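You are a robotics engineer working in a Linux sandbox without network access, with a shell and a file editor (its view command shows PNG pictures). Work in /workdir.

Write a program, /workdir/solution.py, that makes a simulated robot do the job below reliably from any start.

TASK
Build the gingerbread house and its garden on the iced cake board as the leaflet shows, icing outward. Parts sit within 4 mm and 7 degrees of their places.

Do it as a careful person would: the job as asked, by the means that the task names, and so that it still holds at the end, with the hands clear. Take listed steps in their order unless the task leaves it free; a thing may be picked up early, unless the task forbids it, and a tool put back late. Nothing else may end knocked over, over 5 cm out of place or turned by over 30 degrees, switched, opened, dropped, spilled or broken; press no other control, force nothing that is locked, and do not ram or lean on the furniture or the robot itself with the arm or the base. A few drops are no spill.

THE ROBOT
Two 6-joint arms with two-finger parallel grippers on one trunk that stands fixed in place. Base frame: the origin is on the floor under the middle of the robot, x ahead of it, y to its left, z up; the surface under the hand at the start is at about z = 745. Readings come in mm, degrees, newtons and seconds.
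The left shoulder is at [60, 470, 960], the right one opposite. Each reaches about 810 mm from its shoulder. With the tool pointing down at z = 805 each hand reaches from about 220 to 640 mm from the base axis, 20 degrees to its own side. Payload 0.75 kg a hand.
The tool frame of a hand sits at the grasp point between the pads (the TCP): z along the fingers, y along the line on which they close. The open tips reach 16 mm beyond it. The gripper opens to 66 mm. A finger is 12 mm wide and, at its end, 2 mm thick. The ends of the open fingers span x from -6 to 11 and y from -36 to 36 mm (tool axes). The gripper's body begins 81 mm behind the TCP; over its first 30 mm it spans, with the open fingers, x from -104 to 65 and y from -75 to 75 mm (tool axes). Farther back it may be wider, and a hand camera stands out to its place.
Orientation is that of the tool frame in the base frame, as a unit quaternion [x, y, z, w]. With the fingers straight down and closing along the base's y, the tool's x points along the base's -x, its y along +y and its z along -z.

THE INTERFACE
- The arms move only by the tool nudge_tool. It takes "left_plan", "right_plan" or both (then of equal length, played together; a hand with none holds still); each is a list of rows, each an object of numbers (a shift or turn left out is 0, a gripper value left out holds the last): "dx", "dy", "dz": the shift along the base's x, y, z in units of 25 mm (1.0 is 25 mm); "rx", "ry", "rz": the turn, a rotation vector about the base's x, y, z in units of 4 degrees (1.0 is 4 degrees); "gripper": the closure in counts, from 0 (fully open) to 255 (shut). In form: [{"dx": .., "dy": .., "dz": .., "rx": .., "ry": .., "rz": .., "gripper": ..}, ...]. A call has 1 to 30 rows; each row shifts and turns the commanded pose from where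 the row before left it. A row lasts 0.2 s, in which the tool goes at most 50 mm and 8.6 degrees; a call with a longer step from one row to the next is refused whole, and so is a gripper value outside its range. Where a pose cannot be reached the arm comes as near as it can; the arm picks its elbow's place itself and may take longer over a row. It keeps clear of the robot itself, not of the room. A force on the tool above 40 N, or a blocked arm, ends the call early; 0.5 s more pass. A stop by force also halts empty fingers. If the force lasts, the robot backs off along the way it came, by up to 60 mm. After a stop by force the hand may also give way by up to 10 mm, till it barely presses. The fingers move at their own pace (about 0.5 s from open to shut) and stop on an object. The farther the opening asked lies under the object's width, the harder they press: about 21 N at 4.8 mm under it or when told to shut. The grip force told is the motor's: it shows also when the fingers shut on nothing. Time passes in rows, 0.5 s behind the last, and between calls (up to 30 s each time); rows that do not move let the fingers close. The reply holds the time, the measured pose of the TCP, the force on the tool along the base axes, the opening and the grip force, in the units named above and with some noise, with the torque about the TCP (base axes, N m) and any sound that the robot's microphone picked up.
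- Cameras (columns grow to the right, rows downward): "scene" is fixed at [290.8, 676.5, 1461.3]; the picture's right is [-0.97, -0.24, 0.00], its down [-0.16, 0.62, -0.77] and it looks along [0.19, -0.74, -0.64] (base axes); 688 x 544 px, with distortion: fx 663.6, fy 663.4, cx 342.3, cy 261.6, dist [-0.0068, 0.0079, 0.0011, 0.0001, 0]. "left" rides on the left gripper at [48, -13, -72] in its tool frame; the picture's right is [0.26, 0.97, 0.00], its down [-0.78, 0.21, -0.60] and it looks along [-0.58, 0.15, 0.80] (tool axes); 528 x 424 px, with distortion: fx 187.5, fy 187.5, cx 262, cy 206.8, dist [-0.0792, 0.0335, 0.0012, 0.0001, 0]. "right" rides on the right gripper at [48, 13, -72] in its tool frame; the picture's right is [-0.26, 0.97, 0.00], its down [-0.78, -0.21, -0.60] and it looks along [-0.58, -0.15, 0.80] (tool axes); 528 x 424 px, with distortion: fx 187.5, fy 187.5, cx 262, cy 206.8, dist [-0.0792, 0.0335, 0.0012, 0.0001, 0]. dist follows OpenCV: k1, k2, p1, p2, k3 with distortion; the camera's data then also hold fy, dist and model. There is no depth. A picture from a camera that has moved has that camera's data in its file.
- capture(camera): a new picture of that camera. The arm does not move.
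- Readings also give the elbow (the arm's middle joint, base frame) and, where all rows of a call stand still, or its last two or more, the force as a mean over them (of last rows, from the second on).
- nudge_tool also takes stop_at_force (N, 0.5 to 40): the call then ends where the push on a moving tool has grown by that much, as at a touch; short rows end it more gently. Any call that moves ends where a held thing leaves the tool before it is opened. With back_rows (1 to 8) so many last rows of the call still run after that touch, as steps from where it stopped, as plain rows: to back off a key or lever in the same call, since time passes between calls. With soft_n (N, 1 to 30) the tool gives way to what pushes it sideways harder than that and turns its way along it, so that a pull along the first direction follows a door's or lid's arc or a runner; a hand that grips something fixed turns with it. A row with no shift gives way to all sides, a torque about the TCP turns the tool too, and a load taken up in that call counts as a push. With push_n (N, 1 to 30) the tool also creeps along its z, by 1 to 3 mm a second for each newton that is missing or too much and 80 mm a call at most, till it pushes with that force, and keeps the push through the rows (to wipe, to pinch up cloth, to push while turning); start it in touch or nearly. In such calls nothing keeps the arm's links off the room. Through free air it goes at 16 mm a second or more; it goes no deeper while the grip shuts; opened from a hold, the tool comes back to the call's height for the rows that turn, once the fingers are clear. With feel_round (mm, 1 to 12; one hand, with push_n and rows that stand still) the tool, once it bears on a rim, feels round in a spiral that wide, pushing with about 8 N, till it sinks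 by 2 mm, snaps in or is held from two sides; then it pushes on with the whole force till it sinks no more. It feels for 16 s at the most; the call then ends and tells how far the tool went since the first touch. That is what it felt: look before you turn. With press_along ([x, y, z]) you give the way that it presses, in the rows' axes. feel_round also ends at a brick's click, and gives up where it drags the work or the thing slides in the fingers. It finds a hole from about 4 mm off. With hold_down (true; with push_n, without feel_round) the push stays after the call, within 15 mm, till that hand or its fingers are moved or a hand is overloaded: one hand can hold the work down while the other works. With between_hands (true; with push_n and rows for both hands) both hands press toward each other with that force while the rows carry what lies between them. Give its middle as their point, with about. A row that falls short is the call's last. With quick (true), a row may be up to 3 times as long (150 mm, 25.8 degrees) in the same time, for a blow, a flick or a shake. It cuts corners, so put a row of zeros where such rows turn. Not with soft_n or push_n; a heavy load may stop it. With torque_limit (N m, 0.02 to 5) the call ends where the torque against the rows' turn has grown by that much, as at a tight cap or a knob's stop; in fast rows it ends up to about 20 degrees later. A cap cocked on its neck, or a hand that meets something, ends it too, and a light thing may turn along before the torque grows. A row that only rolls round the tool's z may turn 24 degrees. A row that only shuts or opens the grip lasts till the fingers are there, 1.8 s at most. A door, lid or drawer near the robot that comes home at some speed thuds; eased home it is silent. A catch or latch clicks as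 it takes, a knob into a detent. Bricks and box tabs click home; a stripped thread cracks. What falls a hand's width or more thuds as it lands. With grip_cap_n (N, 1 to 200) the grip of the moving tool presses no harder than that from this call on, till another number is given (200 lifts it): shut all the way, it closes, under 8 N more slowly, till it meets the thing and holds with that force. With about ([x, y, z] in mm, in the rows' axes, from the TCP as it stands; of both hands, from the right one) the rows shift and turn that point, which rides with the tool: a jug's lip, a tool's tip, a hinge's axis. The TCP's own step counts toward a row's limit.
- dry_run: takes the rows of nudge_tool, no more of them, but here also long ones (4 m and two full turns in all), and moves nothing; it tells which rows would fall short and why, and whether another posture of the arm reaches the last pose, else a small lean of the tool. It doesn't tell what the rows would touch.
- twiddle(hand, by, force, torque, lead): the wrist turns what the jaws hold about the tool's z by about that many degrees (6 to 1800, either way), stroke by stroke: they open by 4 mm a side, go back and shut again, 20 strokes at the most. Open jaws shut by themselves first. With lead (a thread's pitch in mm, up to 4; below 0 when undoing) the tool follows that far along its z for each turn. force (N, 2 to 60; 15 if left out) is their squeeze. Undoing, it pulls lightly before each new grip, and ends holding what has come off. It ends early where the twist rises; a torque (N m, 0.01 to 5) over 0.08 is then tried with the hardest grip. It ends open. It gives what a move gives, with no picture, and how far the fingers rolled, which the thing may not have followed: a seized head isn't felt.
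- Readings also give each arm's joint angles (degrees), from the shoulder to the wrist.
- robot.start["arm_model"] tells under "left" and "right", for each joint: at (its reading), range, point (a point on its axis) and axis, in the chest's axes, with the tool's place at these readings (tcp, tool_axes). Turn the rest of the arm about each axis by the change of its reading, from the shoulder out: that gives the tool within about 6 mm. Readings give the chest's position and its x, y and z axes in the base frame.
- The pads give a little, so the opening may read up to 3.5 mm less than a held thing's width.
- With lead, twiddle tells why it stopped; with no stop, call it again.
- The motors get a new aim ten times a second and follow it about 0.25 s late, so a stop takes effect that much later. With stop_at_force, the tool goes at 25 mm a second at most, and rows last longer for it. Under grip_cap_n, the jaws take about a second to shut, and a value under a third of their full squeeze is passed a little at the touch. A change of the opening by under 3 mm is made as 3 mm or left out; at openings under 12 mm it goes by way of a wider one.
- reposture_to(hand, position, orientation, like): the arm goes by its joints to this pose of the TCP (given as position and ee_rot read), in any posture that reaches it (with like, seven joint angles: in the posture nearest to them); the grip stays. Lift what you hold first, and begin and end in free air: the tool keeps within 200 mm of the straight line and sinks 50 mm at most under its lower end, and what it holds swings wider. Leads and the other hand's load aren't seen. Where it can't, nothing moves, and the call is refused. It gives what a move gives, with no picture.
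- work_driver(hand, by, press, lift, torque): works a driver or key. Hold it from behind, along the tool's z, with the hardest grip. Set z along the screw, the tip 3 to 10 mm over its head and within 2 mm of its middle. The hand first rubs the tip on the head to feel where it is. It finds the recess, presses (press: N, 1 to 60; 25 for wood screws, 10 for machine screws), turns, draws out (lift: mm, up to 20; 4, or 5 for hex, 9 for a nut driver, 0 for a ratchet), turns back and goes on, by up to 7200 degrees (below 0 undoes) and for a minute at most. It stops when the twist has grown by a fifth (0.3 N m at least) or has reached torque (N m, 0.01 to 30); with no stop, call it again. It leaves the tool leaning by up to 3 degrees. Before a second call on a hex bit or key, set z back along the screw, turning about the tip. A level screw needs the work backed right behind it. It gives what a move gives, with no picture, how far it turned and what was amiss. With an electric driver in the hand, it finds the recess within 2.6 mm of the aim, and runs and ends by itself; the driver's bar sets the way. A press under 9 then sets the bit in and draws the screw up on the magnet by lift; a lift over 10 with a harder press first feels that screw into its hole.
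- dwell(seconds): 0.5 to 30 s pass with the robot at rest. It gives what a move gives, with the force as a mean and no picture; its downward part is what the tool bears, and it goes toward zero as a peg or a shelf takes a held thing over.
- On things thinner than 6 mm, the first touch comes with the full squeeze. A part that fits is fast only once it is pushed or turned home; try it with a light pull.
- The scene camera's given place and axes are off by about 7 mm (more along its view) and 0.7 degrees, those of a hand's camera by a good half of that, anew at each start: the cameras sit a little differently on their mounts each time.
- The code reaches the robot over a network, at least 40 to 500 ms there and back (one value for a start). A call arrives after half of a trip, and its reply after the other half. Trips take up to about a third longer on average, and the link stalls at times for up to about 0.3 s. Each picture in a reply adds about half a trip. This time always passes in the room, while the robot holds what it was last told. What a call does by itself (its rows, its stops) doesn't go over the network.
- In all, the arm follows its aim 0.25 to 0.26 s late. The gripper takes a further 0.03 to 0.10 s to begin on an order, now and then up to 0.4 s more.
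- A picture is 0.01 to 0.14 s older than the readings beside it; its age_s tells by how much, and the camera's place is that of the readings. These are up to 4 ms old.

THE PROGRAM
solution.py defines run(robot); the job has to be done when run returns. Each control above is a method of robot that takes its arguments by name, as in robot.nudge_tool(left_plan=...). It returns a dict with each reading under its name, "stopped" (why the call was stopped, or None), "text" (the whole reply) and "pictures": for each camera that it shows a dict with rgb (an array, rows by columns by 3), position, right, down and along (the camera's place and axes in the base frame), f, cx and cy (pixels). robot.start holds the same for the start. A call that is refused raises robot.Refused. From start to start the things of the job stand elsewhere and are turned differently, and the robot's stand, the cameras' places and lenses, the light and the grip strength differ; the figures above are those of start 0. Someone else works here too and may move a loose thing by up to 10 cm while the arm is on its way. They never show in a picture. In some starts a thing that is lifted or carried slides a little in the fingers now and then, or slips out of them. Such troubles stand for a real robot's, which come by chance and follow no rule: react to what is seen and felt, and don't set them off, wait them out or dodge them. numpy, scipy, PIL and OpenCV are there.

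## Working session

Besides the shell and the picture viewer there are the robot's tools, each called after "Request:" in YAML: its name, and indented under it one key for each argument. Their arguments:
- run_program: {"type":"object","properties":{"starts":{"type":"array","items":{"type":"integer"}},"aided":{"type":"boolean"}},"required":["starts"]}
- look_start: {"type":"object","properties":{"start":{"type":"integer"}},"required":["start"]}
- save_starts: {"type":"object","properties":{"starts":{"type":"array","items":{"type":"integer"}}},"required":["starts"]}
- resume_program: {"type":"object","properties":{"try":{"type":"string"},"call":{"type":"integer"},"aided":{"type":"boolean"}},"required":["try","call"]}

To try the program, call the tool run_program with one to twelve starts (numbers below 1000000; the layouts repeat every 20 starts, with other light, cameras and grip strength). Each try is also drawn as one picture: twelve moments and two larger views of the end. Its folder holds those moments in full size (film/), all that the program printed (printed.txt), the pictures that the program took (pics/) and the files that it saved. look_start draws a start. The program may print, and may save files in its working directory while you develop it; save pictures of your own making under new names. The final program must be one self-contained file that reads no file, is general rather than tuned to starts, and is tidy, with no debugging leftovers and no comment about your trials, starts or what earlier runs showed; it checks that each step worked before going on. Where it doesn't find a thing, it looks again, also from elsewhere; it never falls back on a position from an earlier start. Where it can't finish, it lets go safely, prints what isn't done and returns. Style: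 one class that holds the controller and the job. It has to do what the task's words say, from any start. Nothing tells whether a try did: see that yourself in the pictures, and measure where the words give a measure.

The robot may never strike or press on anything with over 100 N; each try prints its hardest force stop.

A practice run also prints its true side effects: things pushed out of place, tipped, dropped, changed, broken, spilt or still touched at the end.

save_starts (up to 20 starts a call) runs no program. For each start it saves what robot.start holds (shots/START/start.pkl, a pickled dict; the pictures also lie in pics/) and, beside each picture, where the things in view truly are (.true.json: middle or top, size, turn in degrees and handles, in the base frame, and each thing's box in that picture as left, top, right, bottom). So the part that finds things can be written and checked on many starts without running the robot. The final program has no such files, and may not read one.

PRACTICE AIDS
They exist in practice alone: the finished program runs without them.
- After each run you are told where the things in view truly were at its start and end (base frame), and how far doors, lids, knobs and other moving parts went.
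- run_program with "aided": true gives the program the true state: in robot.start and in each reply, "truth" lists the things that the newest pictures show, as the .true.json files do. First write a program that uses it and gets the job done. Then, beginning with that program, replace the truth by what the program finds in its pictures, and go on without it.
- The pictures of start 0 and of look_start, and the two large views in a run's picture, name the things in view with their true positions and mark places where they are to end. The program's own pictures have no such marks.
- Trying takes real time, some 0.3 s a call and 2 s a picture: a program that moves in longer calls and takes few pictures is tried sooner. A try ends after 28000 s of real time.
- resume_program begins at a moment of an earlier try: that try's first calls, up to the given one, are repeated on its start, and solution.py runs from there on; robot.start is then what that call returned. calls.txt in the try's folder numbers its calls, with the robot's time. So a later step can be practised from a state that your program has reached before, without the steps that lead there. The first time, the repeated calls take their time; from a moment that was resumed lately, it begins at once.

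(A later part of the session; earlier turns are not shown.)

Request:
run_program:
  starts: [93,100,103,104,106,107,108,109,110,111,112,113]
  aided: true

```text
start 93: the program ran to its end; ended at 2587 s after 1791 calls; force stops 0; side effects: none; picture: runs/023_start93/film.png
truly, at the start (base frame, mm): iced cake board middle [429.0, -84.0, 756.0], turned 169.0 degrees; gingerbread wall middle [337.0, 194.0, 782.0], turned -83.0 degrees; door gable middle [440.0, 207.0, 817.0], turned -83.0 degrees; gingerbread roof panel middle [544.0, 219.0, 803.0], turned -83.0 degrees; gingerbread wall middle [389.0, 201.0, 782.0], turned -83.0 degrees; window gable middle [492.0, 213.0, 817.0], turned -83.0 degrees; gingerbread roof panel middle [595.0, 226.0, 803.0], turned -83.0 degrees; green tree cookie middle [449.0, -334.0, 788.0], turned -70.0 degrees; white tree cookie middle [544.0, -300.0, 796.0], turned -70.0 degrees; green tree cookie middle [497.0, -317.0, 788.0], turned -70.0 degrees; white tree cookie middle [591.0, -283.0, 796.0], turned -70.0 degrees; peppermint stick middle [508.0, -430.0, 768.0], turned -83.0 degrees; lollipop middle [360.0, -255.0, 753.0], turned 94.0 degrees; lollipop middle [610.0, -567.0, 753.0], turned 12.0 degrees; red gumdrop middle [620.0, -463.0, 756.0], turned 151.0 degrees; yellow gumdrop middle [289.0, -515.0, 756.0], turned -127.0 degrees
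truly, at the end (base frame, mm): iced cake board middle [395.0, -114.0, 756.0], turned 168.0 degrees; gingerbread wall middle [433.0, -155.0, 788.0], turned 78.0 degrees; door gable middle [398.0, -103.0, 823.0], turned 168.0 degrees; gingerbread roof panel middle [427.0, -155.0, 853.0], turned 78.0 degrees; gingerbread wall middle [343.0, -136.0, 788.0], turned -102.0 degrees; window gable middle [380.0, -188.0, 823.0], turned -12.0 degrees; gingerbread roof panel middle [351.0, -137.0, 853.0], turned -102.0 degrees; green tree cookie middle [475.0, -7.0, 756.0], turned -81.0 degrees; white tree cookie middle [287.0, -71.0, 802.0], turned 79.0 degrees; green tree cookie middle [287.0, -71.0, 794.0], turned 168.0 degrees; white tree cookie middle [512.0, -117.0, 802.0], turned 80.0 degrees; peppermint stick middle [389.0, -145.0, 893.0], turned -12.0 degrees; lollipop middle [365.0, -61.0, 780.0], turned -73.0 degrees; lollipop middle [444.0, -75.0, 780.0], turned -34.0 degrees; red gumdrop middle [481.0, -47.0, 770.0], turned -60.0 degrees; green gumdrop middle [342.0, -18.0, 770.0], turned -60.0 degrees
Not in place: green tree. | placed 16 setbacks 9 calls 1791 cpu 505

start 100: the program ran to its end; ended at 1768 s after 1270 calls; force stops 0; side effects: none; picture: runs/023_start100/film.png
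truly, at the start (base frame, mm): iced cake board middle [506.0, -51.0, 756.0], turned -4.0 degrees; gingerbread wall middle [429.0, 231.0, 782.0], turned -78.0 degrees; door gable middle [531.0, 252.0, 817.0], turned -78.0 degrees; gingerbread roof panel middle [632.0, 274.0, 803.0], turned -78.0 degrees; gingerbread wall middle [480.0, 242.0, 782.0], turned -78.0 degrees; window gable middle [582.0, 263.0, 817.0], turned -78.0 degrees; gingerbread roof panel middle [683.0, 285.0, 803.0], turned -78.0 degrees; green tree cookie middle [485.0, -318.0, 788.0], turned -80.0 degrees; white tree cookie middle [584.0, -300.0, 796.0], turned -80.0 degrees; green tree cookie middle [534.0, -309.0, 788.0], turned -80.0 degrees; white tree cookie middle [633.0, -292.0, 796.0], turned -80.0 degrees; peppermint stick middle [564.0, -395.0, 768.0], turned -90.0 degrees; lollipop middle [364.0, -512.0, 753.0], turned -170.0 degrees; lollipop middle [420.0, -574.0, 753.0], turned 172.0 degrees; red gumdrop middle [350.0, -268.0, 756.0], turned 36.0 degrees; yellow gumdrop middle [314.0, -418.0, 756.0], turned 123.0 degrees
truly, at the end (base frame, mm): iced cake board middle [427.0, -109.0, 756.0], turned -4.0 degrees; gingerbread wall middle [384.0, -73.0, 788.0], turned -94.0 degrees; door gable middle [426.0, -121.0, 823.0], turned -4.0 degrees; gingerbread roof panel middle [391.0, -73.0, 852.0], turned -94.0 degrees; gingerbread wall middle [475.0, -81.0, 788.0], turned 86.0 degrees; window gable middle [432.0, -33.0, 823.0], turned 176.0 degrees; gingerbread roof panel middle [467.0, -80.0, 852.0], turned 86.0 degrees; green tree cookie middle [541.0, -137.0, 794.0], turned -4.0 degrees; white tree cookie middle [542.0, -136.0, 802.0], turned 87.0 degrees; green tree cookie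 middle [311.0, -120.0, 794.0], turned -4.0 degrees; white tree cookie middle [312.0, -121.0, 802.0], turned 85.0 degrees; peppermint stick middle [429.0, -76.0, 893.0], turned -4.0 degrees; lollipop middle [382.0, -154.0, 780.0], turned 172.0 degrees; lollipop middle [465.0, -161.0, 780.0], turned 170.0 degrees; red gumdrop middle [351.0, -188.0, 770.0], turned 67.0 degrees; yellow gumdrop middle [421.0, -192.0, 770.0], turned -71.0 degrees
The house and its garden are b | placed 16 setbacks 4 calls 1270 cpu 339

start 103: the program ran to its end; ended at 1696 s after 1118 calls; force stops 0; side effects: none; picture: runs/023_start103/film.png
truly, at the start (base frame, mm): iced cake board middle [489.0, -112.0, 756.0], turned -90.0 degrees; gingerbread wall middle [302.0, 237.0, 782.0], turned -98.0 degrees; door gable middle [405.0, 222.0, 817.0], turned -98.0 degrees; gingerbread roof panel middle [508.0, 207.0, 803.0], turned -98.0 degrees; gingerbread wall middle [354.0, 230.0, 782.0], turned -98.0 degrees; window gable middle [457.0, 215.0, 817.0], turned -98.0 degrees; gingerbread roof panel middle [560.0, 200.0, 803.0], turned -98.0 degrees; green tree cookie middle [397.0, -371.0, 788.0], turned -84.0 degrees; white tree cookie middle [497.0, -361.0, 796.0], turned -84.0 degrees; green tree cookie middle [447.0, -366.0, 788.0], turned -84.0 degrees; white tree cookie middle [547.0, -356.0, 796.0], turned -84.0 degrees; peppermint stick middle [514.0, -445.0, 768.0], turned -90.0 degrees; lollipop middle [692.0, -272.0, 753.0], turned 169.0 degrees; lollipop middle [393.0, -575.0, 753.0], turned 11.0 degrees; red gumdrop middle [308.0, -324.0, 756.0], turned -87.0 degrees; yellow gumdrop middle [298.0, -439.0, 756.0], turned -49.0 degrees
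truly, at the end (base frame, mm): iced cake board middle [489.0, -112.0, 756.0], turned -90.0 degrees; gingerbread wall middle [522.0, -65.0, 788.0], turned 180.0 degrees; door gable middle [477.0, -111.0, 823.0], turned -90.0 degrees; gingerbread roof panel middle [522.0, -72.0, 853.0], turned 180.0 degrees; gingerbread wall middle [521.0, -157.0, 788.0], turned 0.0 degrees; window gable middle [566.0, -111.0, 823.0], turned 89.0 degrees; gingerbread roof panel middle [520.0, -150.0, 853.0], turned 0.0 degrees; green tree cookie middle [470.0, 4.0, 794.0], turned -90.0 degrees; white tree cookie middle [470.0, -226.0, 802.0], turned 180.0 degrees; green tree cookie middle [470.0, -226.0, 794.0], turned 90.0 degrees; white tree cookie middle [471.0, 5.0, 802.0], turned 0.0 degrees; peppermint stick middle [522.0, -111.0, 893.0], turned -90.0 degrees; lollipop middle [443.0, -151.0, 780.0], turned 117.0 degrees; lollipop middle [439.0, -71.0, 780.0], turned 123.0 degrees; red gumdrop middle [406.0, -42.0, 770.0], turned 75.0 degrees; yellow gumdrop middle [405.0, -111.0, 770.0], turned 96.0 degrees
The house and its garden are b | placed 16 setbacks 0 calls 1118 cpu 303

start 104: the program ran to its end; ended at 2200 s after 1293 calls; force stops 0; side effects: none; picture: runs/023_start104/film.png
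truly, at the start (base frame, mm): iced cake board middle [448.0, 34.0, 756.0], turned 86.0 degrees; gingerbread wall middle [316.0, 299.0, 782.0], turned -94.0 degrees; door gable middle [420.0, 292.0, 817.0], turned -94.0 degrees; gingerbread roof panel middle [524.0, 286.0, 803.0], turned -94.0 degrees; gingerbread wall middle [368.0, 296.0, 782.0], turned -94.0 degrees; window gable middle [472.0, 289.0, 817.0], turned -94.0 degrees; gingerbread roof panel middle [576.0, 282.0, 803.0], turned -94.0 degrees; green tree cookie middle [455.0, -252.0, 788.0], turned -84.0 degrees; white tree cookie middle [554.0, -242.0, 796.0], turned -84.0 degrees; green tree cookie middle [505.0, -247.0, 788.0], turned -84.0 degrees; white tree cookie middle [604.0, -237.0, 796.0], turned -84.0 degrees; peppermint stick middle [613.0, -370.0, 768.0], turned -105.0 degrees; lollipop middle [317.0, -506.0, 753.0], turned -118.0 degrees; lollipop middle [338.0, -298.0, 753.0], turned 114.0 degrees; red gumdrop middle [275.0, -362.0, 756.0], turned 147.0 degrees; yellow gumdrop middle [448.0, -167.0, 756.0], turned -85.0 degrees
truly, at the end (base frame, mm): iced cake board middle [380.0, 34.0, 756.0], turned 85.0 degrees; gingerbread wall middle [352.0, 83.0, 788.0], turned 175.0 degrees; door gable middle [391.0, 34.0, 823.0], turned 85.0 degrees; gingerbread roof panel middle [345.0, -1.0, 853.0], turned -5.0 degrees; gingerbread wall middle [344.0, -9.0, 788.0], turned -5.0 degrees; window gable middle [304.0, 41.0, 823.0], turned -95.0 degrees; gingerbread roof panel middle [351.0, 76.0, 853.0], turned 175.0 degrees; green tree cookie middle [409.0, 147.0, 794.0], turned -95.0 degrees; white tree cookie middle [409.0, 146.0, 802.0], turned 176.0 degrees; green tree cookie middle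 [389.0, -83.0, 794.0], turned -95.0 degrees; white tree cookie middle [389.0, -83.0, 802.0], turned -4.0 degrees; peppermint stick middle [348.0, 37.0, 893.0], turned -95.0 degrees; lollipop middle [423.0, -9.0, 780.0], turned -171.0 degrees; lollipop middle [430.0, 70.0, 780.0], turned -85.0 degrees; red gumdrop middle [458.0, -43.0, 770.0], turned 29.0 degrees; yellow gumdrop middle [463.0, 27.0, 770.0], turned -48.0 degrees
The house and its garden are b | placed 16 setbacks 1 calls 1293 cpu 422

start 106: the program ran to its end; ended at 1910 s after 1171 calls; force stops 0; side effects: none; picture: runs/023_start106/film.png
truly, at the start (base frame, mm): iced cake board middle [434.0, -19.0, 756.0], turned 8.0 degrees; gingerbread wall middle [302.0, 208.0, 782.0], turned -71.0 degrees; door gable middle [400.0, 242.0, 817.0], turned -71.0 degrees; gingerbread roof panel middle [499.0, 276.0, 803.0], turned -71.0 degrees; gingerbread wall middle [351.0, 225.0, 782.0], turned -71.0 degrees; window gable middle [450.0, 259.0, 817.0], turned -71.0 degrees; gingerbread roof panel middle [548.0, 292.0, 803.0], turned -71.0 degrees; green tree cookie middle [420.0, -263.0, 788.0], turned -94.0 degrees; white tree cookie middle [520.0, -270.0, 796.0], turned -94.0 degrees; green tree cookie middle [470.0, -266.0, 788.0], turned -94.0 degrees; white tree cookie middle [570.0, -273.0, 796.0], turned -94.0 degrees; peppermint stick middle [512.0, -351.0, 768.0], turned -86.0 degrees; lollipop middle [715.0, -187.0, 753.0], turned -1.0 degrees; lollipop middle [324.0, -257.0, 753.0], turned -23.0 degrees; red gumdrop middle [316.0, -478.0, 756.0], turned -154.0 degrees; yellow gumdrop middle [327.0, -189.0, 756.0], turned 21.0 degrees
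truly, at the end (base frame, mm): iced cake board middle [371.0, -83.0, 756.0], turned 8.0 degrees; gingerbread wall middle [412.0, -46.0, 788.0], turned 98.0 degrees; door gable middle [372.0, -95.0, 823.0], turned 8.0 degrees; gingerbread roof panel middle [328.0, -58.0, 853.0], turned -83.0 degrees; gingerbread wall middle [321.0, -58.0, 788.0], turned -82.0 degrees; window gable middle [361.0, -8.0, 823.0], turned -172.0 degrees; gingerbread roof panel middle [405.0, -45.0, 853.0], turned 97.0 degrees; green tree cookie middle [488.0, -86.0, 794.0], turned -172.0 degrees; white tree cookie middle [487.0, -86.0, 802.0], turned 97.0 degrees; green tree cookie middle [260.0, -118.0, 794.0], turned -172.0 degrees; white tree cookie middle [261.0, -118.0, 802.0], turned -82.0 degrees; peppermint stick middle [366.0, -50.0, 893.0], turned 7.0 degrees; lollipop middle [338.0, -135.0, 780.0], turned -167.0 degrees; lollipop middle [416.0, -124.0, 780.0], turned -133.0 degrees; yellow gumdrop middle [382.0, -167.0, 770.0], turned -168.0 degrees; green gumdrop middle [451.0, -157.0, 770.0], turned -154.0 degrees
The house and its garden are b | placed 16 setbacks 1 calls 1171 cpu 353

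start 107: the program ran to its end; ended at 1777 s after 1078 calls; force stops 0; side effects: none; picture: runs/023_start107/film.png
truly, at the start (base frame, mm): iced cake board middle [502.0, -19.0, 756.0], turned -30.0 degrees; gingerbread wall middle [343.0, 244.0, 782.0], turned -85.0 degrees; door gable middle [447.0, 253.0, 817.0], turned -85.0 degrees; gingerbread roof panel middle [550.0, 262.0, 803.0], turned -85.0 degrees; gingerbread wall middle [395.0, 249.0, 782.0], turned -85.0 degrees; window gable middle [499.0, 257.0, 817.0], turned -85.0 degrees; gingerbread roof panel middle [602.0, 266.0, 803.0], turned -85.0 degrees; green tree cookie middle [423.0, -314.0, 788.0], turned -64.0 degrees; white tree cookie middle [513.0, -270.0, 796.0], turned -64.0 degrees; green tree cookie middle [468.0, -292.0, 788.0], turned -64.0 degrees; white tree cookie middle [558.0, -248.0, 796.0], turned -64.0 degrees; peppermint stick middle [564.0, -395.0, 768.0], turned -90.0 degrees; lollipop middle [655.0, -249.0, 753.0], turned 115.0 degrees; lollipop middle [623.0, -561.0, 753.0], turned -164.0 degrees; red gumdrop middle [393.0, -513.0, 756.0], turned -53.0 degrees; yellow gumdrop middle [305.0, -351.0, 756.0], turned -56.0 degrees
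truly, at the end (base frame, mm): iced cake board middle [441.0, -22.0, 756.0], turned -42.0 degrees; gingerbread wall middle [496.0, -29.0, 788.0], turned 47.0 degrees; door gable middle [432.0, -30.0, 823.0], turned -42.0 degrees; gingerbread roof panel middle [433.0, 28.0, 852.0], turned -133.0 degrees; gingerbread wall middle [428.0, 33.0, 788.0], turned -133.0 degrees; window gable middle [492.0, 34.0, 823.0], turned 138.0 degrees; gingerbread roof panel middle [491.0, -23.0, 853.0], turned 47.0 degrees; green tree cookie middle [342.0, 42.0, 794.0], turned 138.0 degrees; white tree cookie middle [342.0, 42.0, 802.0], turned 48.0 degrees; green tree cookie middle [512.0, -113.0, 794.0], turned 138.0 degrees; white tree cookie middle [513.0, -113.0, 802.0], turned -132.0 degrees; peppermint stick middle [461.0, 2.0, 893.0], turned 137.0 degrees; lollipop middle [438.0, -84.0, 780.0], turned 117.0 degrees; lollipop middle [378.0, -31.0, 780.0], turned -177.0 degrees; red gumdrop middle [331.0, -37.0, 770.0], turned 145.0 degrees; yellow gumdrop middle [385.0, -83.0, 770.0], turned -141.0 degrees
The house and its garden are b | placed 16 setbacks 0 calls 1078 cpu 290

start 108: the program ran to its end; ended at 3253 s after 1608 calls; force stops 0; side effects: none; picture: runs/023_start108/film.png
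truly, at the start (base frame, mm): iced cake board middle [534.0, 25.0, 756.0], turned 91.0 degrees; gingerbread wall middle [403.0, 324.0, 782.0], turned -96.0 degrees; door gable middle [507.0, 314.0, 817.0], turned -96.0 degrees; gingerbread roof panel middle [610.0, 303.0, 803.0], turned -96.0 degrees; gingerbread wall middle [455.0, 319.0, 782.0], turned -96.0 degrees; window gable middle [558.0, 308.0, 817.0], turned -96.0 degrees; gingerbread roof panel middle [662.0, 298.0, 803.0], turned -96.0 degrees; green tree cookie middle [433.0, -200.0, 788.0], turned -93.0 degrees; white tree cookie middle [533.0, -205.0, 796.0], turned -93.0 degrees; green tree cookie middle [483.0, -203.0, 788.0], turned -93.0 degrees; white tree cookie middle [583.0, -207.0, 796.0], turned -93.0 degrees; peppermint stick middle [498.0, -298.0, 768.0], turned -89.0 degrees; lollipop middle [374.0, 0.0, 753.0], turned -37.0 degrees; lollipop middle [656.0, -179.0, 753.0], turned 5.0 degrees; red gumdrop middle [431.0, -431.0, 756.0], turned -17.0 degrees; yellow gumdrop middle [531.0, -428.0, 756.0], turned 124.0 degrees
truly, at the end (base frame, mm): iced cake board middle [413.0, 25.0, 756.0], turned 93.0 degrees; gingerbread wall middle [379.0, 70.0, 788.0], turned -177.0 degrees; door gable middle [426.0, 26.0, 823.0], turned 93.0 degrees; gingerbread roof panel middle [384.0, -15.0, 853.0], turned 3.0 degrees; gingerbread wall middle [384.0, -22.0, 788.0], turned 3.0 degrees; window gable middle [338.0, 21.0, 823.0], turned -87.0 degrees; gingerbread roof panel middle [380.0, 62.0, 853.0], turned -177.0 degrees; green tree cookie middle [427.0, 141.0, 794.0], turned -88.0 degrees; white tree cookie middle [427.0, 140.0, 802.0], turned -177.0 degrees; green tree cookie middle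 [440.0, -88.0, 794.0], turned -87.0 degrees; white tree cookie middle [440.0, -87.0, 802.0], turned -177.0 degrees; peppermint stick middle [382.0, 24.0, 893.0], turned 93.0 degrees; lollipop middle [375.0, 104.0, 767.0], turned 128.0 degrees; red gumdrop middle [431.0, -431.0, 756.0], turned -17.0 degrees; yellow gumdrop middle [358.0, -172.0, 756.0], turned -132.0 degrees; green gumdrop middle [559.0, 187.0, 756.0], turned -39.0 degrees
Not in place: lollipop, lollip | placed 11 setbacks 15 calls 1608 cpu 1047

start 109: the program ran to its end; ended at 1989 s after 1267 calls; force stops 0; side effects: none; picture: runs/023_start109/film.png
truly, at the start (base frame, mm): iced cake board middle [431.0, -3.0, 756.0], turned 2.0 degrees; gingerbread wall middle [339.0, 282.0, 782.0], turned -95.0 degrees; door gable middle [443.0, 273.0, 817.0], turned -95.0 degrees; gingerbread roof panel middle [546.0, 263.0, 803.0], turned -95.0 degrees; gingerbread wall middle [391.0, 278.0, 782.0], turned -95.0 degrees; window gable middle [494.0, 268.0, 817.0], turned -95.0 degrees; gingerbread roof panel middle [598.0, 258.0, 803.0], turned -95.0 degrees; green tree cookie middle [447.0, -259.0, 788.0], turned -95.0 degrees; white tree cookie middle [547.0, -268.0, 796.0], turned -95.0 degrees; green tree cookie middle [497.0, -263.0, 788.0], turned -95.0 degrees; white tree cookie middle [597.0, -272.0, 796.0], turned -95.0 degrees; peppermint stick middle [486.0, -351.0, 768.0], turned -91.0 degrees; lollipop middle [551.0, -175.0, 753.0], turned -134.0 degrees; lollipop middle [337.0, -477.0, 753.0], turned -152.0 degrees; red gumdrop middle [409.0, -164.0, 756.0], turned 53.0 degrees; yellow gumdrop middle [300.0, -279.0, 756.0], turned -28.0 degrees
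truly, at the end (base frame, mm): iced cake board middle [359.0, -63.0, 756.0], turned 2.0 degrees; gingerbread wall middle [312.0, -34.0, 788.0], turned -88.0 degrees; door gable middle [359.0, -76.0, 823.0], turned 2.0 degrees; gingerbread roof panel middle [319.0, -33.0, 853.0], turned -88.0 degrees; gingerbread wall middle [404.0, -30.0, 788.0], turned 92.0 degrees; window gable middle [356.0, 12.0, 823.0], turned -178.0 degrees; gingerbread roof panel middle [396.0, -29.0, 852.0], turned 92.0 degrees; green tree cookie middle [475.0, -78.0, 794.0], turned 2.0 degrees; white tree cookie middle [476.0, -78.0, 802.0], turned -88.0 degrees; green tree cookie middle [245.0, -87.0, 794.0], turned -178.0 degrees; white tree cookie middle [245.0, -87.0, 802.0], turned -88.0 degrees; peppermint stick middle [358.0, -32.0, 893.0], turned 2.0 degrees; lollipop middle [401.0, -110.0, 780.0], turned -178.0 degrees; lollipop middle [321.0, -112.0, 780.0], turned -139.0 degrees; red gumdrop middle [292.0, -150.0, 770.0], turned 66.0 degrees; yellow gumdrop middle [363.0, -147.0, 770.0], turned -126.0 degrees
The house and its garden are b | placed 16 setbacks 0 calls 1267 cpu 420

start 110: the program ran to its end; ended at 2306 s after 1372 calls; force stops 0; side effects: none; picture: runs/023_start110/film.png
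truly, at the start (base frame, mm): iced cake board middle [482.0, 63.0, 756.0], turned -178.0 degrees; gingerbread wall middle [383.0, 333.0, 782.0], turned -97.0 degrees; door gable middle [486.0, 321.0, 817.0], turned -97.0 degrees; gingerbread roof panel middle [589.0, 308.0, 803.0], turned -97.0 degrees; gingerbread wall middle [434.0, 327.0, 782.0], turned -97.0 degrees; window gable middle [537.0, 315.0, 817.0], turned -97.0 degrees; gingerbread roof panel middle [641.0, 302.0, 803.0], turned -97.0 degrees; green tree cookie middle [311.0, -246.0, 788.0], turned -74.0 degrees; white tree cookie middle [408.0, -218.0, 796.0], turned -74.0 degrees; green tree cookie middle [360.0, -232.0, 788.0], turned -74.0 degrees; white tree cookie middle [456.0, -205.0, 796.0], turned -74.0 degrees; peppermint stick middle [546.0, -334.0, 768.0], turned -87.0 degrees; lollipop middle [516.0, -97.0, 753.0], turned 77.0 degrees; lollipop middle [632.0, -457.0, 753.0], turned -53.0 degrees; red gumdrop middle [341.0, -469.0, 756.0], turned 12.0 degrees; yellow gumdrop middle [599.0, -90.0, 756.0], turned -68.0 degrees
truly, at the end (base frame, mm): iced cake board middle [405.0, 93.0, 756.0], turned -178.0 degrees; gingerbread wall middle [452.0, 63.0, 788.0], turned 92.0 degrees; door gable middle [405.0, 105.0, 823.0], turned -178.0 degrees; gingerbread roof panel middle [445.0, 63.0, 853.0], turned 92.0 degrees; gingerbread wall middle [360.0, 59.0, 788.0], turned -88.0 degrees; window gable middle [408.0, 17.0, 823.0], turned 2.0 degrees; gingerbread roof panel middle [368.0, 61.0, 852.0], turned -88.0 degrees; green tree cookie middle [520.0, 116.0, 794.0], turned -178.0 degrees; white tree cookie middle [520.0, 115.0, 802.0], turned 93.0 degrees; green tree cookie middle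 [290.0, 109.0, 794.0], turned 2.0 degrees; white tree cookie middle [290.0, 110.0, 802.0], turned -88.0 degrees; peppermint stick middle [407.0, 63.0, 893.0], turned 2.0 degrees; lollipop middle [444.0, 142.0, 780.0], turned 110.0 degrees; lollipop middle [363.0, 139.0, 780.0], turned -18.0 degrees; red gumdrop middle [471.0, 180.0, 770.0], turned 88.0 degrees; yellow gumdrop middle [402.0, 176.0, 770.0], turned 133.0 degrees
The house and its garden are b | placed 16 setbacks 0 calls 1372 cpu 410

start 111: the program ran to its end; ended at 1764 s after 1193 calls; force stops 0; side effects: none; picture: runs/023_start111/film.png
truly, at the start (base frame, mm): iced cake board middle [503.0, 12.0, 756.0], turned -87.0 degrees; gingerbread wall middle [365.0, 257.0, 782.0], turned -64.0 degrees; door gable middle [459.0, 302.0, 817.0], turned -64.0 degrees; gingerbread roof panel middle [552.0, 348.0, 803.0], turned -64.0 degrees; gingerbread wall middle [412.0, 279.0, 782.0], turned -64.0 degrees; window gable middle [505.0, 325.0, 817.0], turned -64.0 degrees; gingerbread roof panel middle [599.0, 371.0, 803.0], turned -64.0 degrees; green tree cookie middle [492.0, -221.0, 788.0], turned -100.0 degrees; white tree cookie middle [590.0, -239.0, 796.0], turned -100.0 degrees; green tree cookie middle [541.0, -230.0, 788.0], turned -100.0 degrees; white tree cookie middle [640.0, -247.0, 796.0], turned -100.0 degrees; peppermint stick middle [543.0, -349.0, 768.0], turned -96.0 degrees; lollipop middle [684.0, -467.0, 753.0], turned 32.0 degrees; lollipop middle [664.0, -54.0, 753.0], turned -28.0 degrees; red gumdrop middle [315.0, -189.0, 756.0], turned 1.0 degrees; yellow gumdrop middle [350.0, -99.0, 756.0], turned 173.0 degrees
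truly, at the end (base frame, mm): iced cake board middle [503.0, 11.0, 756.0], turned -87.0 degrees; gingerbread wall middle [532.0, 59.0, 788.0], turned -176.0 degrees; door gable middle [491.0, 11.0, 823.0], turned -86.0 degrees; gingerbread roof panel middle [538.0, -25.0, 853.0], turned 4.0 degrees; gingerbread wall middle [538.0, -32.0, 788.0], turned 3.0 degrees; window gable middle [580.0, 17.0, 823.0], turned 94.0 degrees; gingerbread roof panel middle [534.0, 52.0, 853.0], turned -176.0 degrees; green tree cookie middle [478.0, 125.0, 794.0], turned -87.0 degrees; white tree cookie middle [479.0, 124.0, 802.0], turned 2.0 degrees; green tree cookie middle [491.0, -104.0, 794.0], turned 93.0 degrees; white tree cookie middle [491.0, -104.0, 802.0], turned -177.0 degrees; peppermint stick middle [536.0, 14.0, 893.0], turned -86.0 degrees; lollipop middle [456.0, -29.0, 780.0], turned 68.0 degrees; lollipop middle [453.0, 48.0, 780.0], turned 97.0 degrees; red gumdrop middle [415.0, 76.0, 770.0], turned 119.0 degrees; yellow gumdrop middle [419.0, 6.0, 770.0], turned 101.0 degrees
The house and its garden are b | placed 16 setbacks 0 calls 1189 cpu 356

start 112: the program ran to its end; ended at 1748 s after 1123 calls; force stops 0; side effects: none; picture: runs/023_start112/film.png
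truly, at the start (base frame, mm): iced cake board middle [444.0, -25.0, 756.0], turned 104.0 degrees; gingerbread wall middle [360.0, 260.0, 782.0], turned -93.0 degrees; door gable middle [464.0, 255.0, 817.0], turned -93.0 degrees; gingerbread roof panel middle [568.0, 250.0, 803.0], turned -93.0 degrees; gingerbread wall middle [412.0, 257.0, 782.0], turned -93.0 degrees; window gable middle [516.0, 253.0, 817.0], turned -93.0 degrees; gingerbread roof panel middle [620.0, 248.0, 803.0], turned -93.0 degrees; green tree cookie middle [366.0, -268.0, 788.0], turned -103.0 degrees; white tree cookie middle [463.0, -289.0, 796.0], turned -103.0 degrees; green tree cookie middle [415.0, -278.0, 788.0], turned -103.0 degrees; white tree cookie middle [512.0, -300.0, 796.0], turned -103.0 degrees; peppermint stick middle [520.0, -396.0, 768.0], turned -89.0 degrees; lollipop middle [597.0, -320.0, 753.0], turned 108.0 degrees; lollipop middle [339.0, -515.0, 753.0], turned 80.0 degrees; red gumdrop middle [529.0, -514.0, 756.0], turned 2.0 degrees; yellow gumdrop middle [303.0, -337.0, 756.0], turned -137.0 degrees
truly, at the end (base frame, mm): iced cake board middle [353.0, -57.0, 756.0], turned 103.0 degrees; gingerbread wall middle [312.0, -18.0, 788.0], turned -167.0 degrees; door gable middle [365.0, -53.0, 823.0], turned 103.0 degrees; gingerbread roof panel middle [331.0, -101.0, 853.0], turned 13.0 degrees; gingerbread wall middle [332.0, -108.0, 788.0], turned 13.0 degrees; window gable middle [279.0, -73.0, 823.0], turned -77.0 degrees; gingerbread roof panel middle [314.0, -25.0, 853.0], turned -167.0 degrees; green tree cookie middle [347.0, 61.0, 794.0], turned 103.0 degrees; white tree cookie middle [398.0, -164.0, 802.0], turned -167.0 degrees; green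 tree cookie middle [398.0, -165.0, 794.0], turned -77.0 degrees; white tree cookie middle [348.0, 61.0, 802.0], turned -167.0 degrees; peppermint stick middle [322.0, -63.0, 893.0], turned 103.0 degrees; lollipop middle [389.0, -7.0, 780.0], turned -133.0 degrees; lollipop middle [408.0, -85.0, 780.0], turned -115.0 degrees; red gumdrop middle [451.0, -106.0, 770.0], turned 76.0 degrees; yellow gumdrop middle [436.0, -38.0, 770.0], turned 54.0 degrees
The house and its garden are b | placed 16 setbacks 2 calls 1123 cpu 328

start 113: the program ran to its end; ended at 2058 s after 1222 calls; force stops 0; side effects: none; picture: runs/023_start113/film.png
truly, at the start (base frame, mm): iced cake board middle [429.0, -84.0, 756.0], turned 169.0 degrees; gingerbread wall middle [337.0, 194.0, 782.0], turned -83.0 degrees; door gable middle [440.0, 207.0, 817.0], turned -83.0 degrees; gingerbread roof panel middle [544.0, 219.0, 803.0], turned -83.0 degrees; gingerbread wall middle [389.0, 201.0, 782.0], turned -83.0 degrees; window gable middle [492.0, 213.0, 817.0], turned -83.0 degrees; gingerbread roof panel middle [595.0, 226.0, 803.0], turned -83.0 degrees; green tree cookie middle [449.0, -334.0, 788.0], turned -70.0 degrees; white tree cookie middle [544.0, -300.0, 796.0], turned -70.0 degrees; green tree cookie middle [497.0, -317.0, 788.0], turned -70.0 degrees; white tree cookie middle [591.0, -283.0, 796.0], turned -70.0 degrees; peppermint stick middle [508.0, -430.0, 768.0], turned -83.0 degrees; lollipop middle [360.0, -255.0, 753.0], turned 94.0 degrees; lollipop middle [610.0, -567.0, 753.0], turned 12.0 degrees; red gumdrop middle [620.0, -463.0, 756.0], turned 151.0 degrees; yellow gumdrop middle [289.0, -515.0, 756.0], turned -127.0 degrees
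truly, at the end (base frame, mm): iced cake board middle [382.0, -111.0, 756.0], turned 169.0 degrees; gingerbread wall middle [421.0, -152.0, 788.0], turned 79.0 degrees; door gable middle [385.0, -100.0, 823.0], turned 169.0 degrees; gingerbread roof panel middle [414.0, -151.0, 853.0], turned 78.0 degrees; gingerbread wall middle [330.0, -134.0, 788.0], turned -102.0 degrees; window gable middle [367.0, -187.0, 823.0], turned -11.0 degrees; gingerbread roof panel middle [338.0, -136.0, 853.0], turned -102.0 degrees; green tree cookie middle [499.0, -113.0, 794.0], turned -11.0 degrees; white tree cookie middle [272.0, -70.0, 802.0], turned 79.0 degrees; green tree cookie middle [273.0, -70.0, 794.0], turned -11.0 degrees; white tree cookie middle [499.0, -113.0, 802.0], turned -101.0 degrees; peppermint stick middle [376.0, -143.0, 893.0], turned 168.0 degrees; lollipop middle [352.0, -56.0, 780.0], turned -75.0 degrees; lollipop middle [430.0, -72.0, 780.0], turned -16.0 degrees; red gumdrop middle [467.0, -42.0, 770.0], turned -57.0 degrees; yellow gumdrop middle [398.0, -28.0, 770.0], turned -33.0 degrees
The house and its garden are b | placed 16 setbacks 1 calls 1222 cpu 311
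```

```bash
cd /workdir; for s in 93 108 100 104 106 112 113; do echo "== $s"; grep -h "SETBACK\|DRILL stuck True" runs/023_start$s/log.txt | cut -c1-100; done; grep -c "DRILL stuck" runs/023_start*/log.txt
```

```text
== 93
 227.1  SETBACK0 the lollipop has slid in the fingers
1466.2  SETBACK1 the white tree does not go in
1598.7  SETBACK2 the white tree does not go in
1752.0  SETBACK3 the white tree does not go in
2004.6  SETBACK4 the lollipop is not seen in the fingers
2014.3 SETBACK5 no grasp brings the lollipop to its place
2014.3 SETBACK6 the lollipop has slid in the fingers
2062.5  SETBACK7 something is in the way of the left hand
2072.3 SETBACK8 the lollipop has slid in the fingers
2569.8  SETBACK9 the green tree does not sit in its place
== 108
1578.6   SETBACK0 no free way for the left arm
1765.0 SETBACK1 no grasp brings the lollipop to its place
1765.0 SETBACK2 no grasp brings the lollipop to its place
1765.0 SETBACK3 no grasp brings the lollipop to its place
1765.0 SETBACK4 that was not the lollipop
1931.9 SETBACK5 lollipop not found
2070.8 SETBACK6 lollipop not found
2210.8 SETBACK7 lollipop not found
2363.6 SETBACK8 lollipop not found
2511.2 SETBACK9 lollipop not found
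2689.9 SETBACK10 lollipop not found
2820.9 SETBACK11 lollipop not found
2971.8 SETBACK12 lollipop not found
3130.8 SETBACK13 lollipop not found
3220.0 SETBACK14 no grasp brings the lollipop to its place
== 100
 581.7  SETBACK0 the roof has slid in the fingers
 735.5   SETBACK1 no free way for the right arm
 735.5   SETBACK2 no free way for the right arm
1631.7  SETBACK3 the green gumdrop is not where it was
== 104
 309.1  SETBACK0 the wall is not where it was
== 106
 732.2   SETBACK0 no free way for the left arm
== 112
 507.1 SETBACK0 the door gable has slid in the fingers
 540.0  SETBACK1 the door gable has slid in the fingers
== 113
 267.0  SETBACK0 the lollipop has slid in the fingers
runs/023_start100/log.txt:0
runs/023_start103/log.txt:0
runs/023_start104/log.txt:16
runs/023_start106/log.txt:0
runs/023_start107/log.txt:0
runs/023_start108/log.txt:0
runs/023_start109/log.txt:16
runs/023_start110/log.txt:0
runs/023_start111/log.txt:0
runs/023_start112/log.txt:0
runs/023_start113/log.txt:0
runs/023_start93/log.txt:0
```

View /workdir/runs/023_start93/film.png

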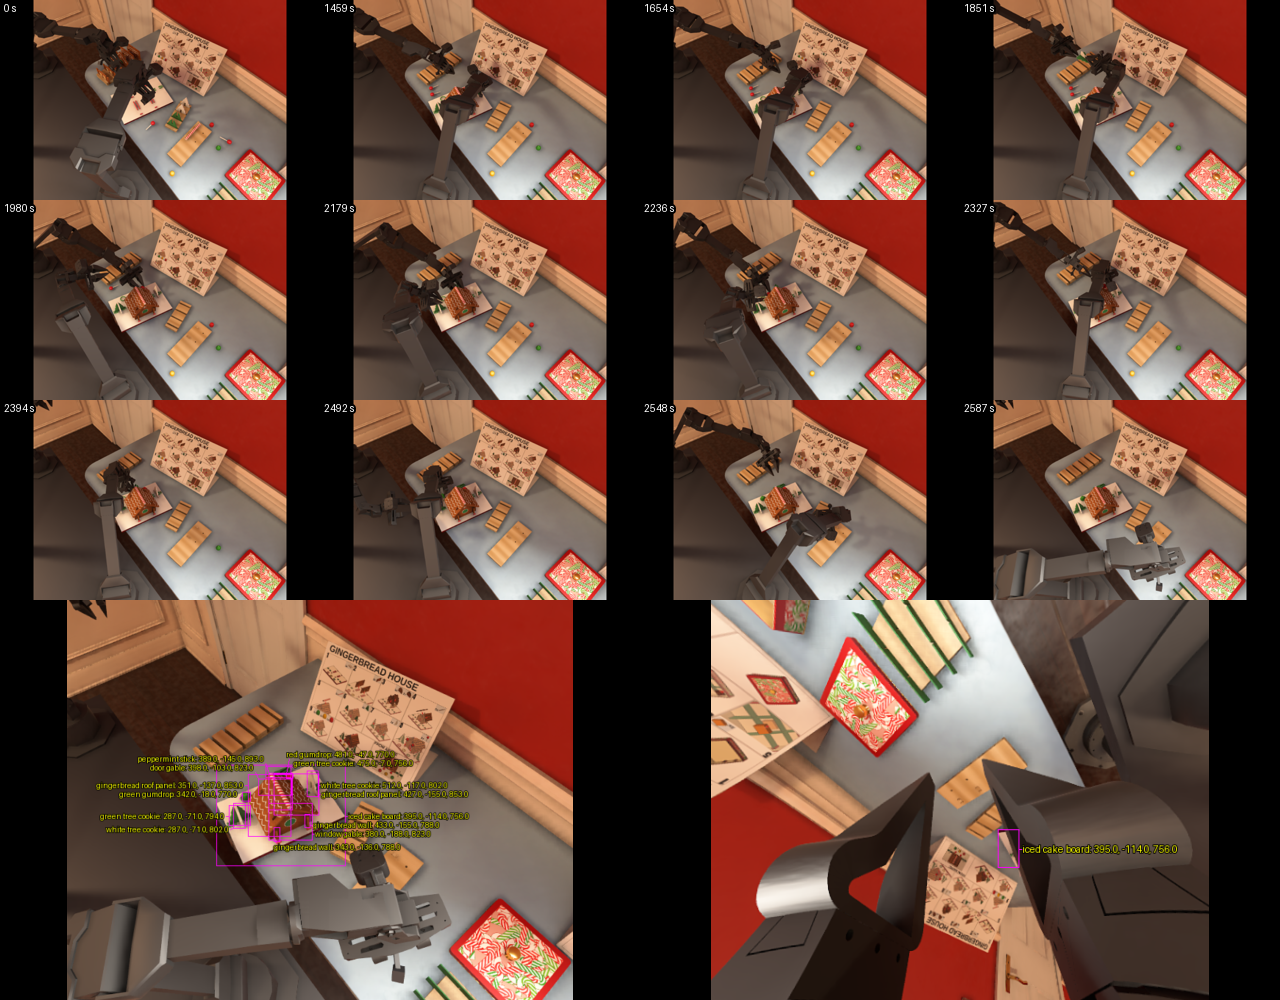

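```bash
cd /workdir && awk '$1>1325 && $1<1470' runs/023_start93/log.txt | grep -v " V[0-9]* \|travel\|FOLLOW" | cut -c1-120 | head -120
```

```text
1325.3  #889 watch left [white tree,board,wall] board  [?,?,?]
1335.9  SIGHT h 92.7 top 92.7 (3.3 -2.4) ang 0.6 doubt 0.5 ERR [0.7 0.1 0.4]
1340.8  glide r 20.1 n3 miss [ 1.3 -1.3  0.5] 0.7deg F [4. 1. 5.] gap 6.0
1341.7  glide r 1.9 n1 miss [-0.8  1.  -0.2] 0.6deg F [ 2.  1. -2.] gap 6.0
1342.7  inch h 69.7 (-0.3 0.6)
1343.7  inch h 65.2 (0.4 -0.6)
1344.6  inch h 60.7 (-0.3 0.4)
1345.6  inch h 52.6 (0.0 0.1)
1346.5  inch h 44.8 (0.6 0.8)
1347.5  inch h 41.0 (-3.6 1.3)
1348.5  inch h 41.6 (-0.4 1.4)
1349.5  inch h 41.3P (0.9 0.5)
1350.4  SIGHT h 41.3 top 41.4 (0.9 0.1) ang 1.0 doubt 0.6 ERR [1.3 0.1 0. ]
1353.8  inch h 47.1 (1.5 0.8)
1355.7  glide r 2.8 n2 miss [ 0.2 -0.3 -0.8] 0.8deg F [-17. -10.  -0.] gap 6.0
1356.7  inch h 41.2 (-3.1 0.1)
1357.7  inch h 41.5 (-2.4 -0.0)
1358.6  inch h 41.7P (0.2 -0.3)
1359.5  SIGHT h 42.1 top 42.2 (0.2 -0.3) ang 1.0 doubt 0.5 ERR [ 0.7 -0.3 -0.2]
1363.4  inch h 48.2 (0.4 0.4)
1365.3  glide r 2.6 n2 miss [ 0.  -0.4 -0.8] 0.4deg F [-18. -10.   0.] gap 6.0
1366.3  inch h 41.2 (0.7 -0.9)
1367.3  inch h 41.0 (-1.2 -0.7)
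1368.2  inch h 40.6P (2.1 -0.9)
1369.3  SIGHT h 40.9 top 40.9 (2.1 -1.1) ang 0.2 doubt 0.5 ERR [ 1.1  0.5 -0.4]
1372.4  inch h 47.1 (2.5 -1.0)
1373.4  glide r 4.1 n1 miss [ 1.  -0.6 -0.3] 0.2deg F [-16. -10.   1.] gap 6.0
1374.3  glide r 1.2 n1 miss [ 0.4 -0.4 -1. ] 0.4deg F [-15. -10.   0.] gap 6.0
1375.3  inch h 41.2 (0.3 -0.9)
1376.2  inch h 41.2 (-1.1 -0.6)
1377.2  inch h 40.8P (1.4 -1.1)
1378.2  SIGHT h 41.1 top 41.2 (1.2 -1.1) ang 0.4 doubt 0.5 ERR [ 1.   0.7 -0.2]
1381.8  inch h 46.8 (1.3 -0.6)
1382.8  glide r 3.9 n1 miss [-2.1 -0.7 -1.2] 0.2deg F [-16.  -9.   1.] gap 6.0
1383.7  glide r 2.5 n1 miss [-0.2 -0.1 -0.4] 0.5deg F [19. 11. -3.] gap 6.0
1384.7  inch h 36.5 (1.5 2.8)
1385.7  inch h 35.4 (0.5 2.6)
1386.6  inch h 35.1P (1.3 2.0)
1387.5  SIGHT h 35.7 top 35.7 (1.7 1.3) ang 0.4 doubt 0.6 ERR [ 0.1  0.3 -0.6]
1391.3  inch h 42.0 (1.1 1.7)
1393.2  glide r 5.4 n2 miss [1.  0.3 0.9] 0.5deg F [-13.  -8.   2.] gap 6.0
1394.1  glide r 1.4 n1 miss [0.9 0.2 0.8] 0.2deg F [-11.  -8.   2.] gap 6.0
1395.0  glide r 1.2 n1 miss [1.  0.3 0.8] 0.1deg F [-15. -10.   1.] gap 6.0
1395.9  inch h 38.5 (-0.4 -2.5)
1396.9  inch h 34.9 (0.1 -2.1)
1397.9  inch h 32.5 (-0.8 -1.5)
1398.8  inch h 30.5 (-1.2 -1.3)
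1399.8  inch h 28.1 (-1.4 -2.1)
1400.7  inch h 27.8 (-1.2 -2.0)
1401.7  inch h 26.8P (-0.5 -1.9)
1402.6  #963 watch left [white tree,board,wall] board  [?,?,?]
1409.6  SIGHT h 27.7 top 27.7 (0.1 -1.7) ang 0.6 doubt 0.6 ERR [ 1.2 -0.7 -0.6]
1412.5  inch h 33.2 (0.3 -2.0)
1413.4  glide r 2.5 n1 miss [-0.7  0.6  1.5] 1.0deg F [18. 11. -4.] gap 6.0
1414.3  glide r 1.8 n1 miss [-0.8  0.5  1.7] 1.1deg F [17. 10. -5.] gap 6.0
1415.3  inch h 29.8 (0.1 0.8)
1416.5  inch h 26.8 (-0.3 0.4)
1417.4  inch h 24.8 (-0.4 -0.1)
1418.3  inch h 21.9 (-0.6 0.1)
1419.2  inch h 19.0 (-1.0 0.0)
1420.1  inch h 16.2 (-1.2 1.0)
1421.1  inch h 14.9 (-1.5 1.2)
1422.0  inch h 14.4 (-1.4 1.1)
1422.9  inch h 13.5P (-0.4 1.0)
1423.9  SIGHT h 14.1 top 14.1 (-0.1 0.3) ang 1.4 doubt 0.6 ERR [ 1.6 -0.8 -0.2]
1426.9  inch h 19.5 (-0.7 0.6)
1427.9  glide r 1.1 n1 miss [-0.9  0.   0.5] 0.5deg F [-18. -10.   3.] gap 6.0
1428.8  inch h 16.8 (-0.6 1.0)
1429.7  inch h 13.8 (-0.8 0.2)
1430.7  inch h 13.2 (-1.5 0.8)
1431.6  inch h 12.3P (-0.1 0.3)
1432.6  SIGHT h 12.9 top 13.1 (-0.2 0.5) ang 1.1 doubt 0.6 ERR [ 0.7 -0.4 -0.4]
1435.4  inch h 17.9 (-0.2 0.2)
1436.4  inch h 16.6 (-0.7 0.3)
1437.3  inch h 13.6P (-0.2 0.3)
1438.3  inch h 12.3 (-1.1 0.7)
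1439.2  inch h 12.3 (-2.0 1.7)
1440.2  inch h 11.8P (-0.5 1.1)
1441.1  SIGHT h 12.3 top 12.5 (-0.2 0.3) ang 1.6 doubt 0.6 ERR [ 1.2 -0.7 -0. ]
1443.9  inch h 17.9 (-0.7 0.4)
1444.9  glide r 1.0 n1 miss [-0.3 -0.6  0.8] 0.6deg F [-16. -10.   3.] gap 6.0
1445.8  inch h 16.0 (-0.8 0.3)
1446.8  inch h 12.2 (-1.2 0.3)
1447.7  inch h 11.3 (-1.8 0.8)
1448.6  inch h 10.9P (-0.4 0.6)
1449.6  SIGHT h 11.6 top 11.7 (-0.0 0.2) ang 1.1 doubt 0.6 ERR [ 1.  -0.6  0.3]
1453.5  inch h 16.9 (-0.1 -0.0)
1454.4  inch h 14.9 (-0.7 0.3)
1455.4  inch h 11.0 (-1.1 0.7)
1456.3  inch h 10.9 (-1.2 0.8)
1457.2  inch h 10.7P (-0.2 0.6)
1458.2  SIGHT h 11.3 top 11.4 (-0.1 0.1) ang 0.7 doubt 0.6 ERR [ 0.6 -0.6  0. ]
1462.4  inch h 16.8 (-0.4 0.1)
1463.3  inch h 14.9 (-1.0 2.0)
1464.3  inch h 11.5 (-0.4 0.5)
1465.2  inch h 11.3 (-0.7 0.5)
1466.2  inch h 10.9P (-1.2 0.3)
1466.2  SETBACK1 the white tree does not go in
1466.2 PRINT Setback: the white tree does not go in.
```

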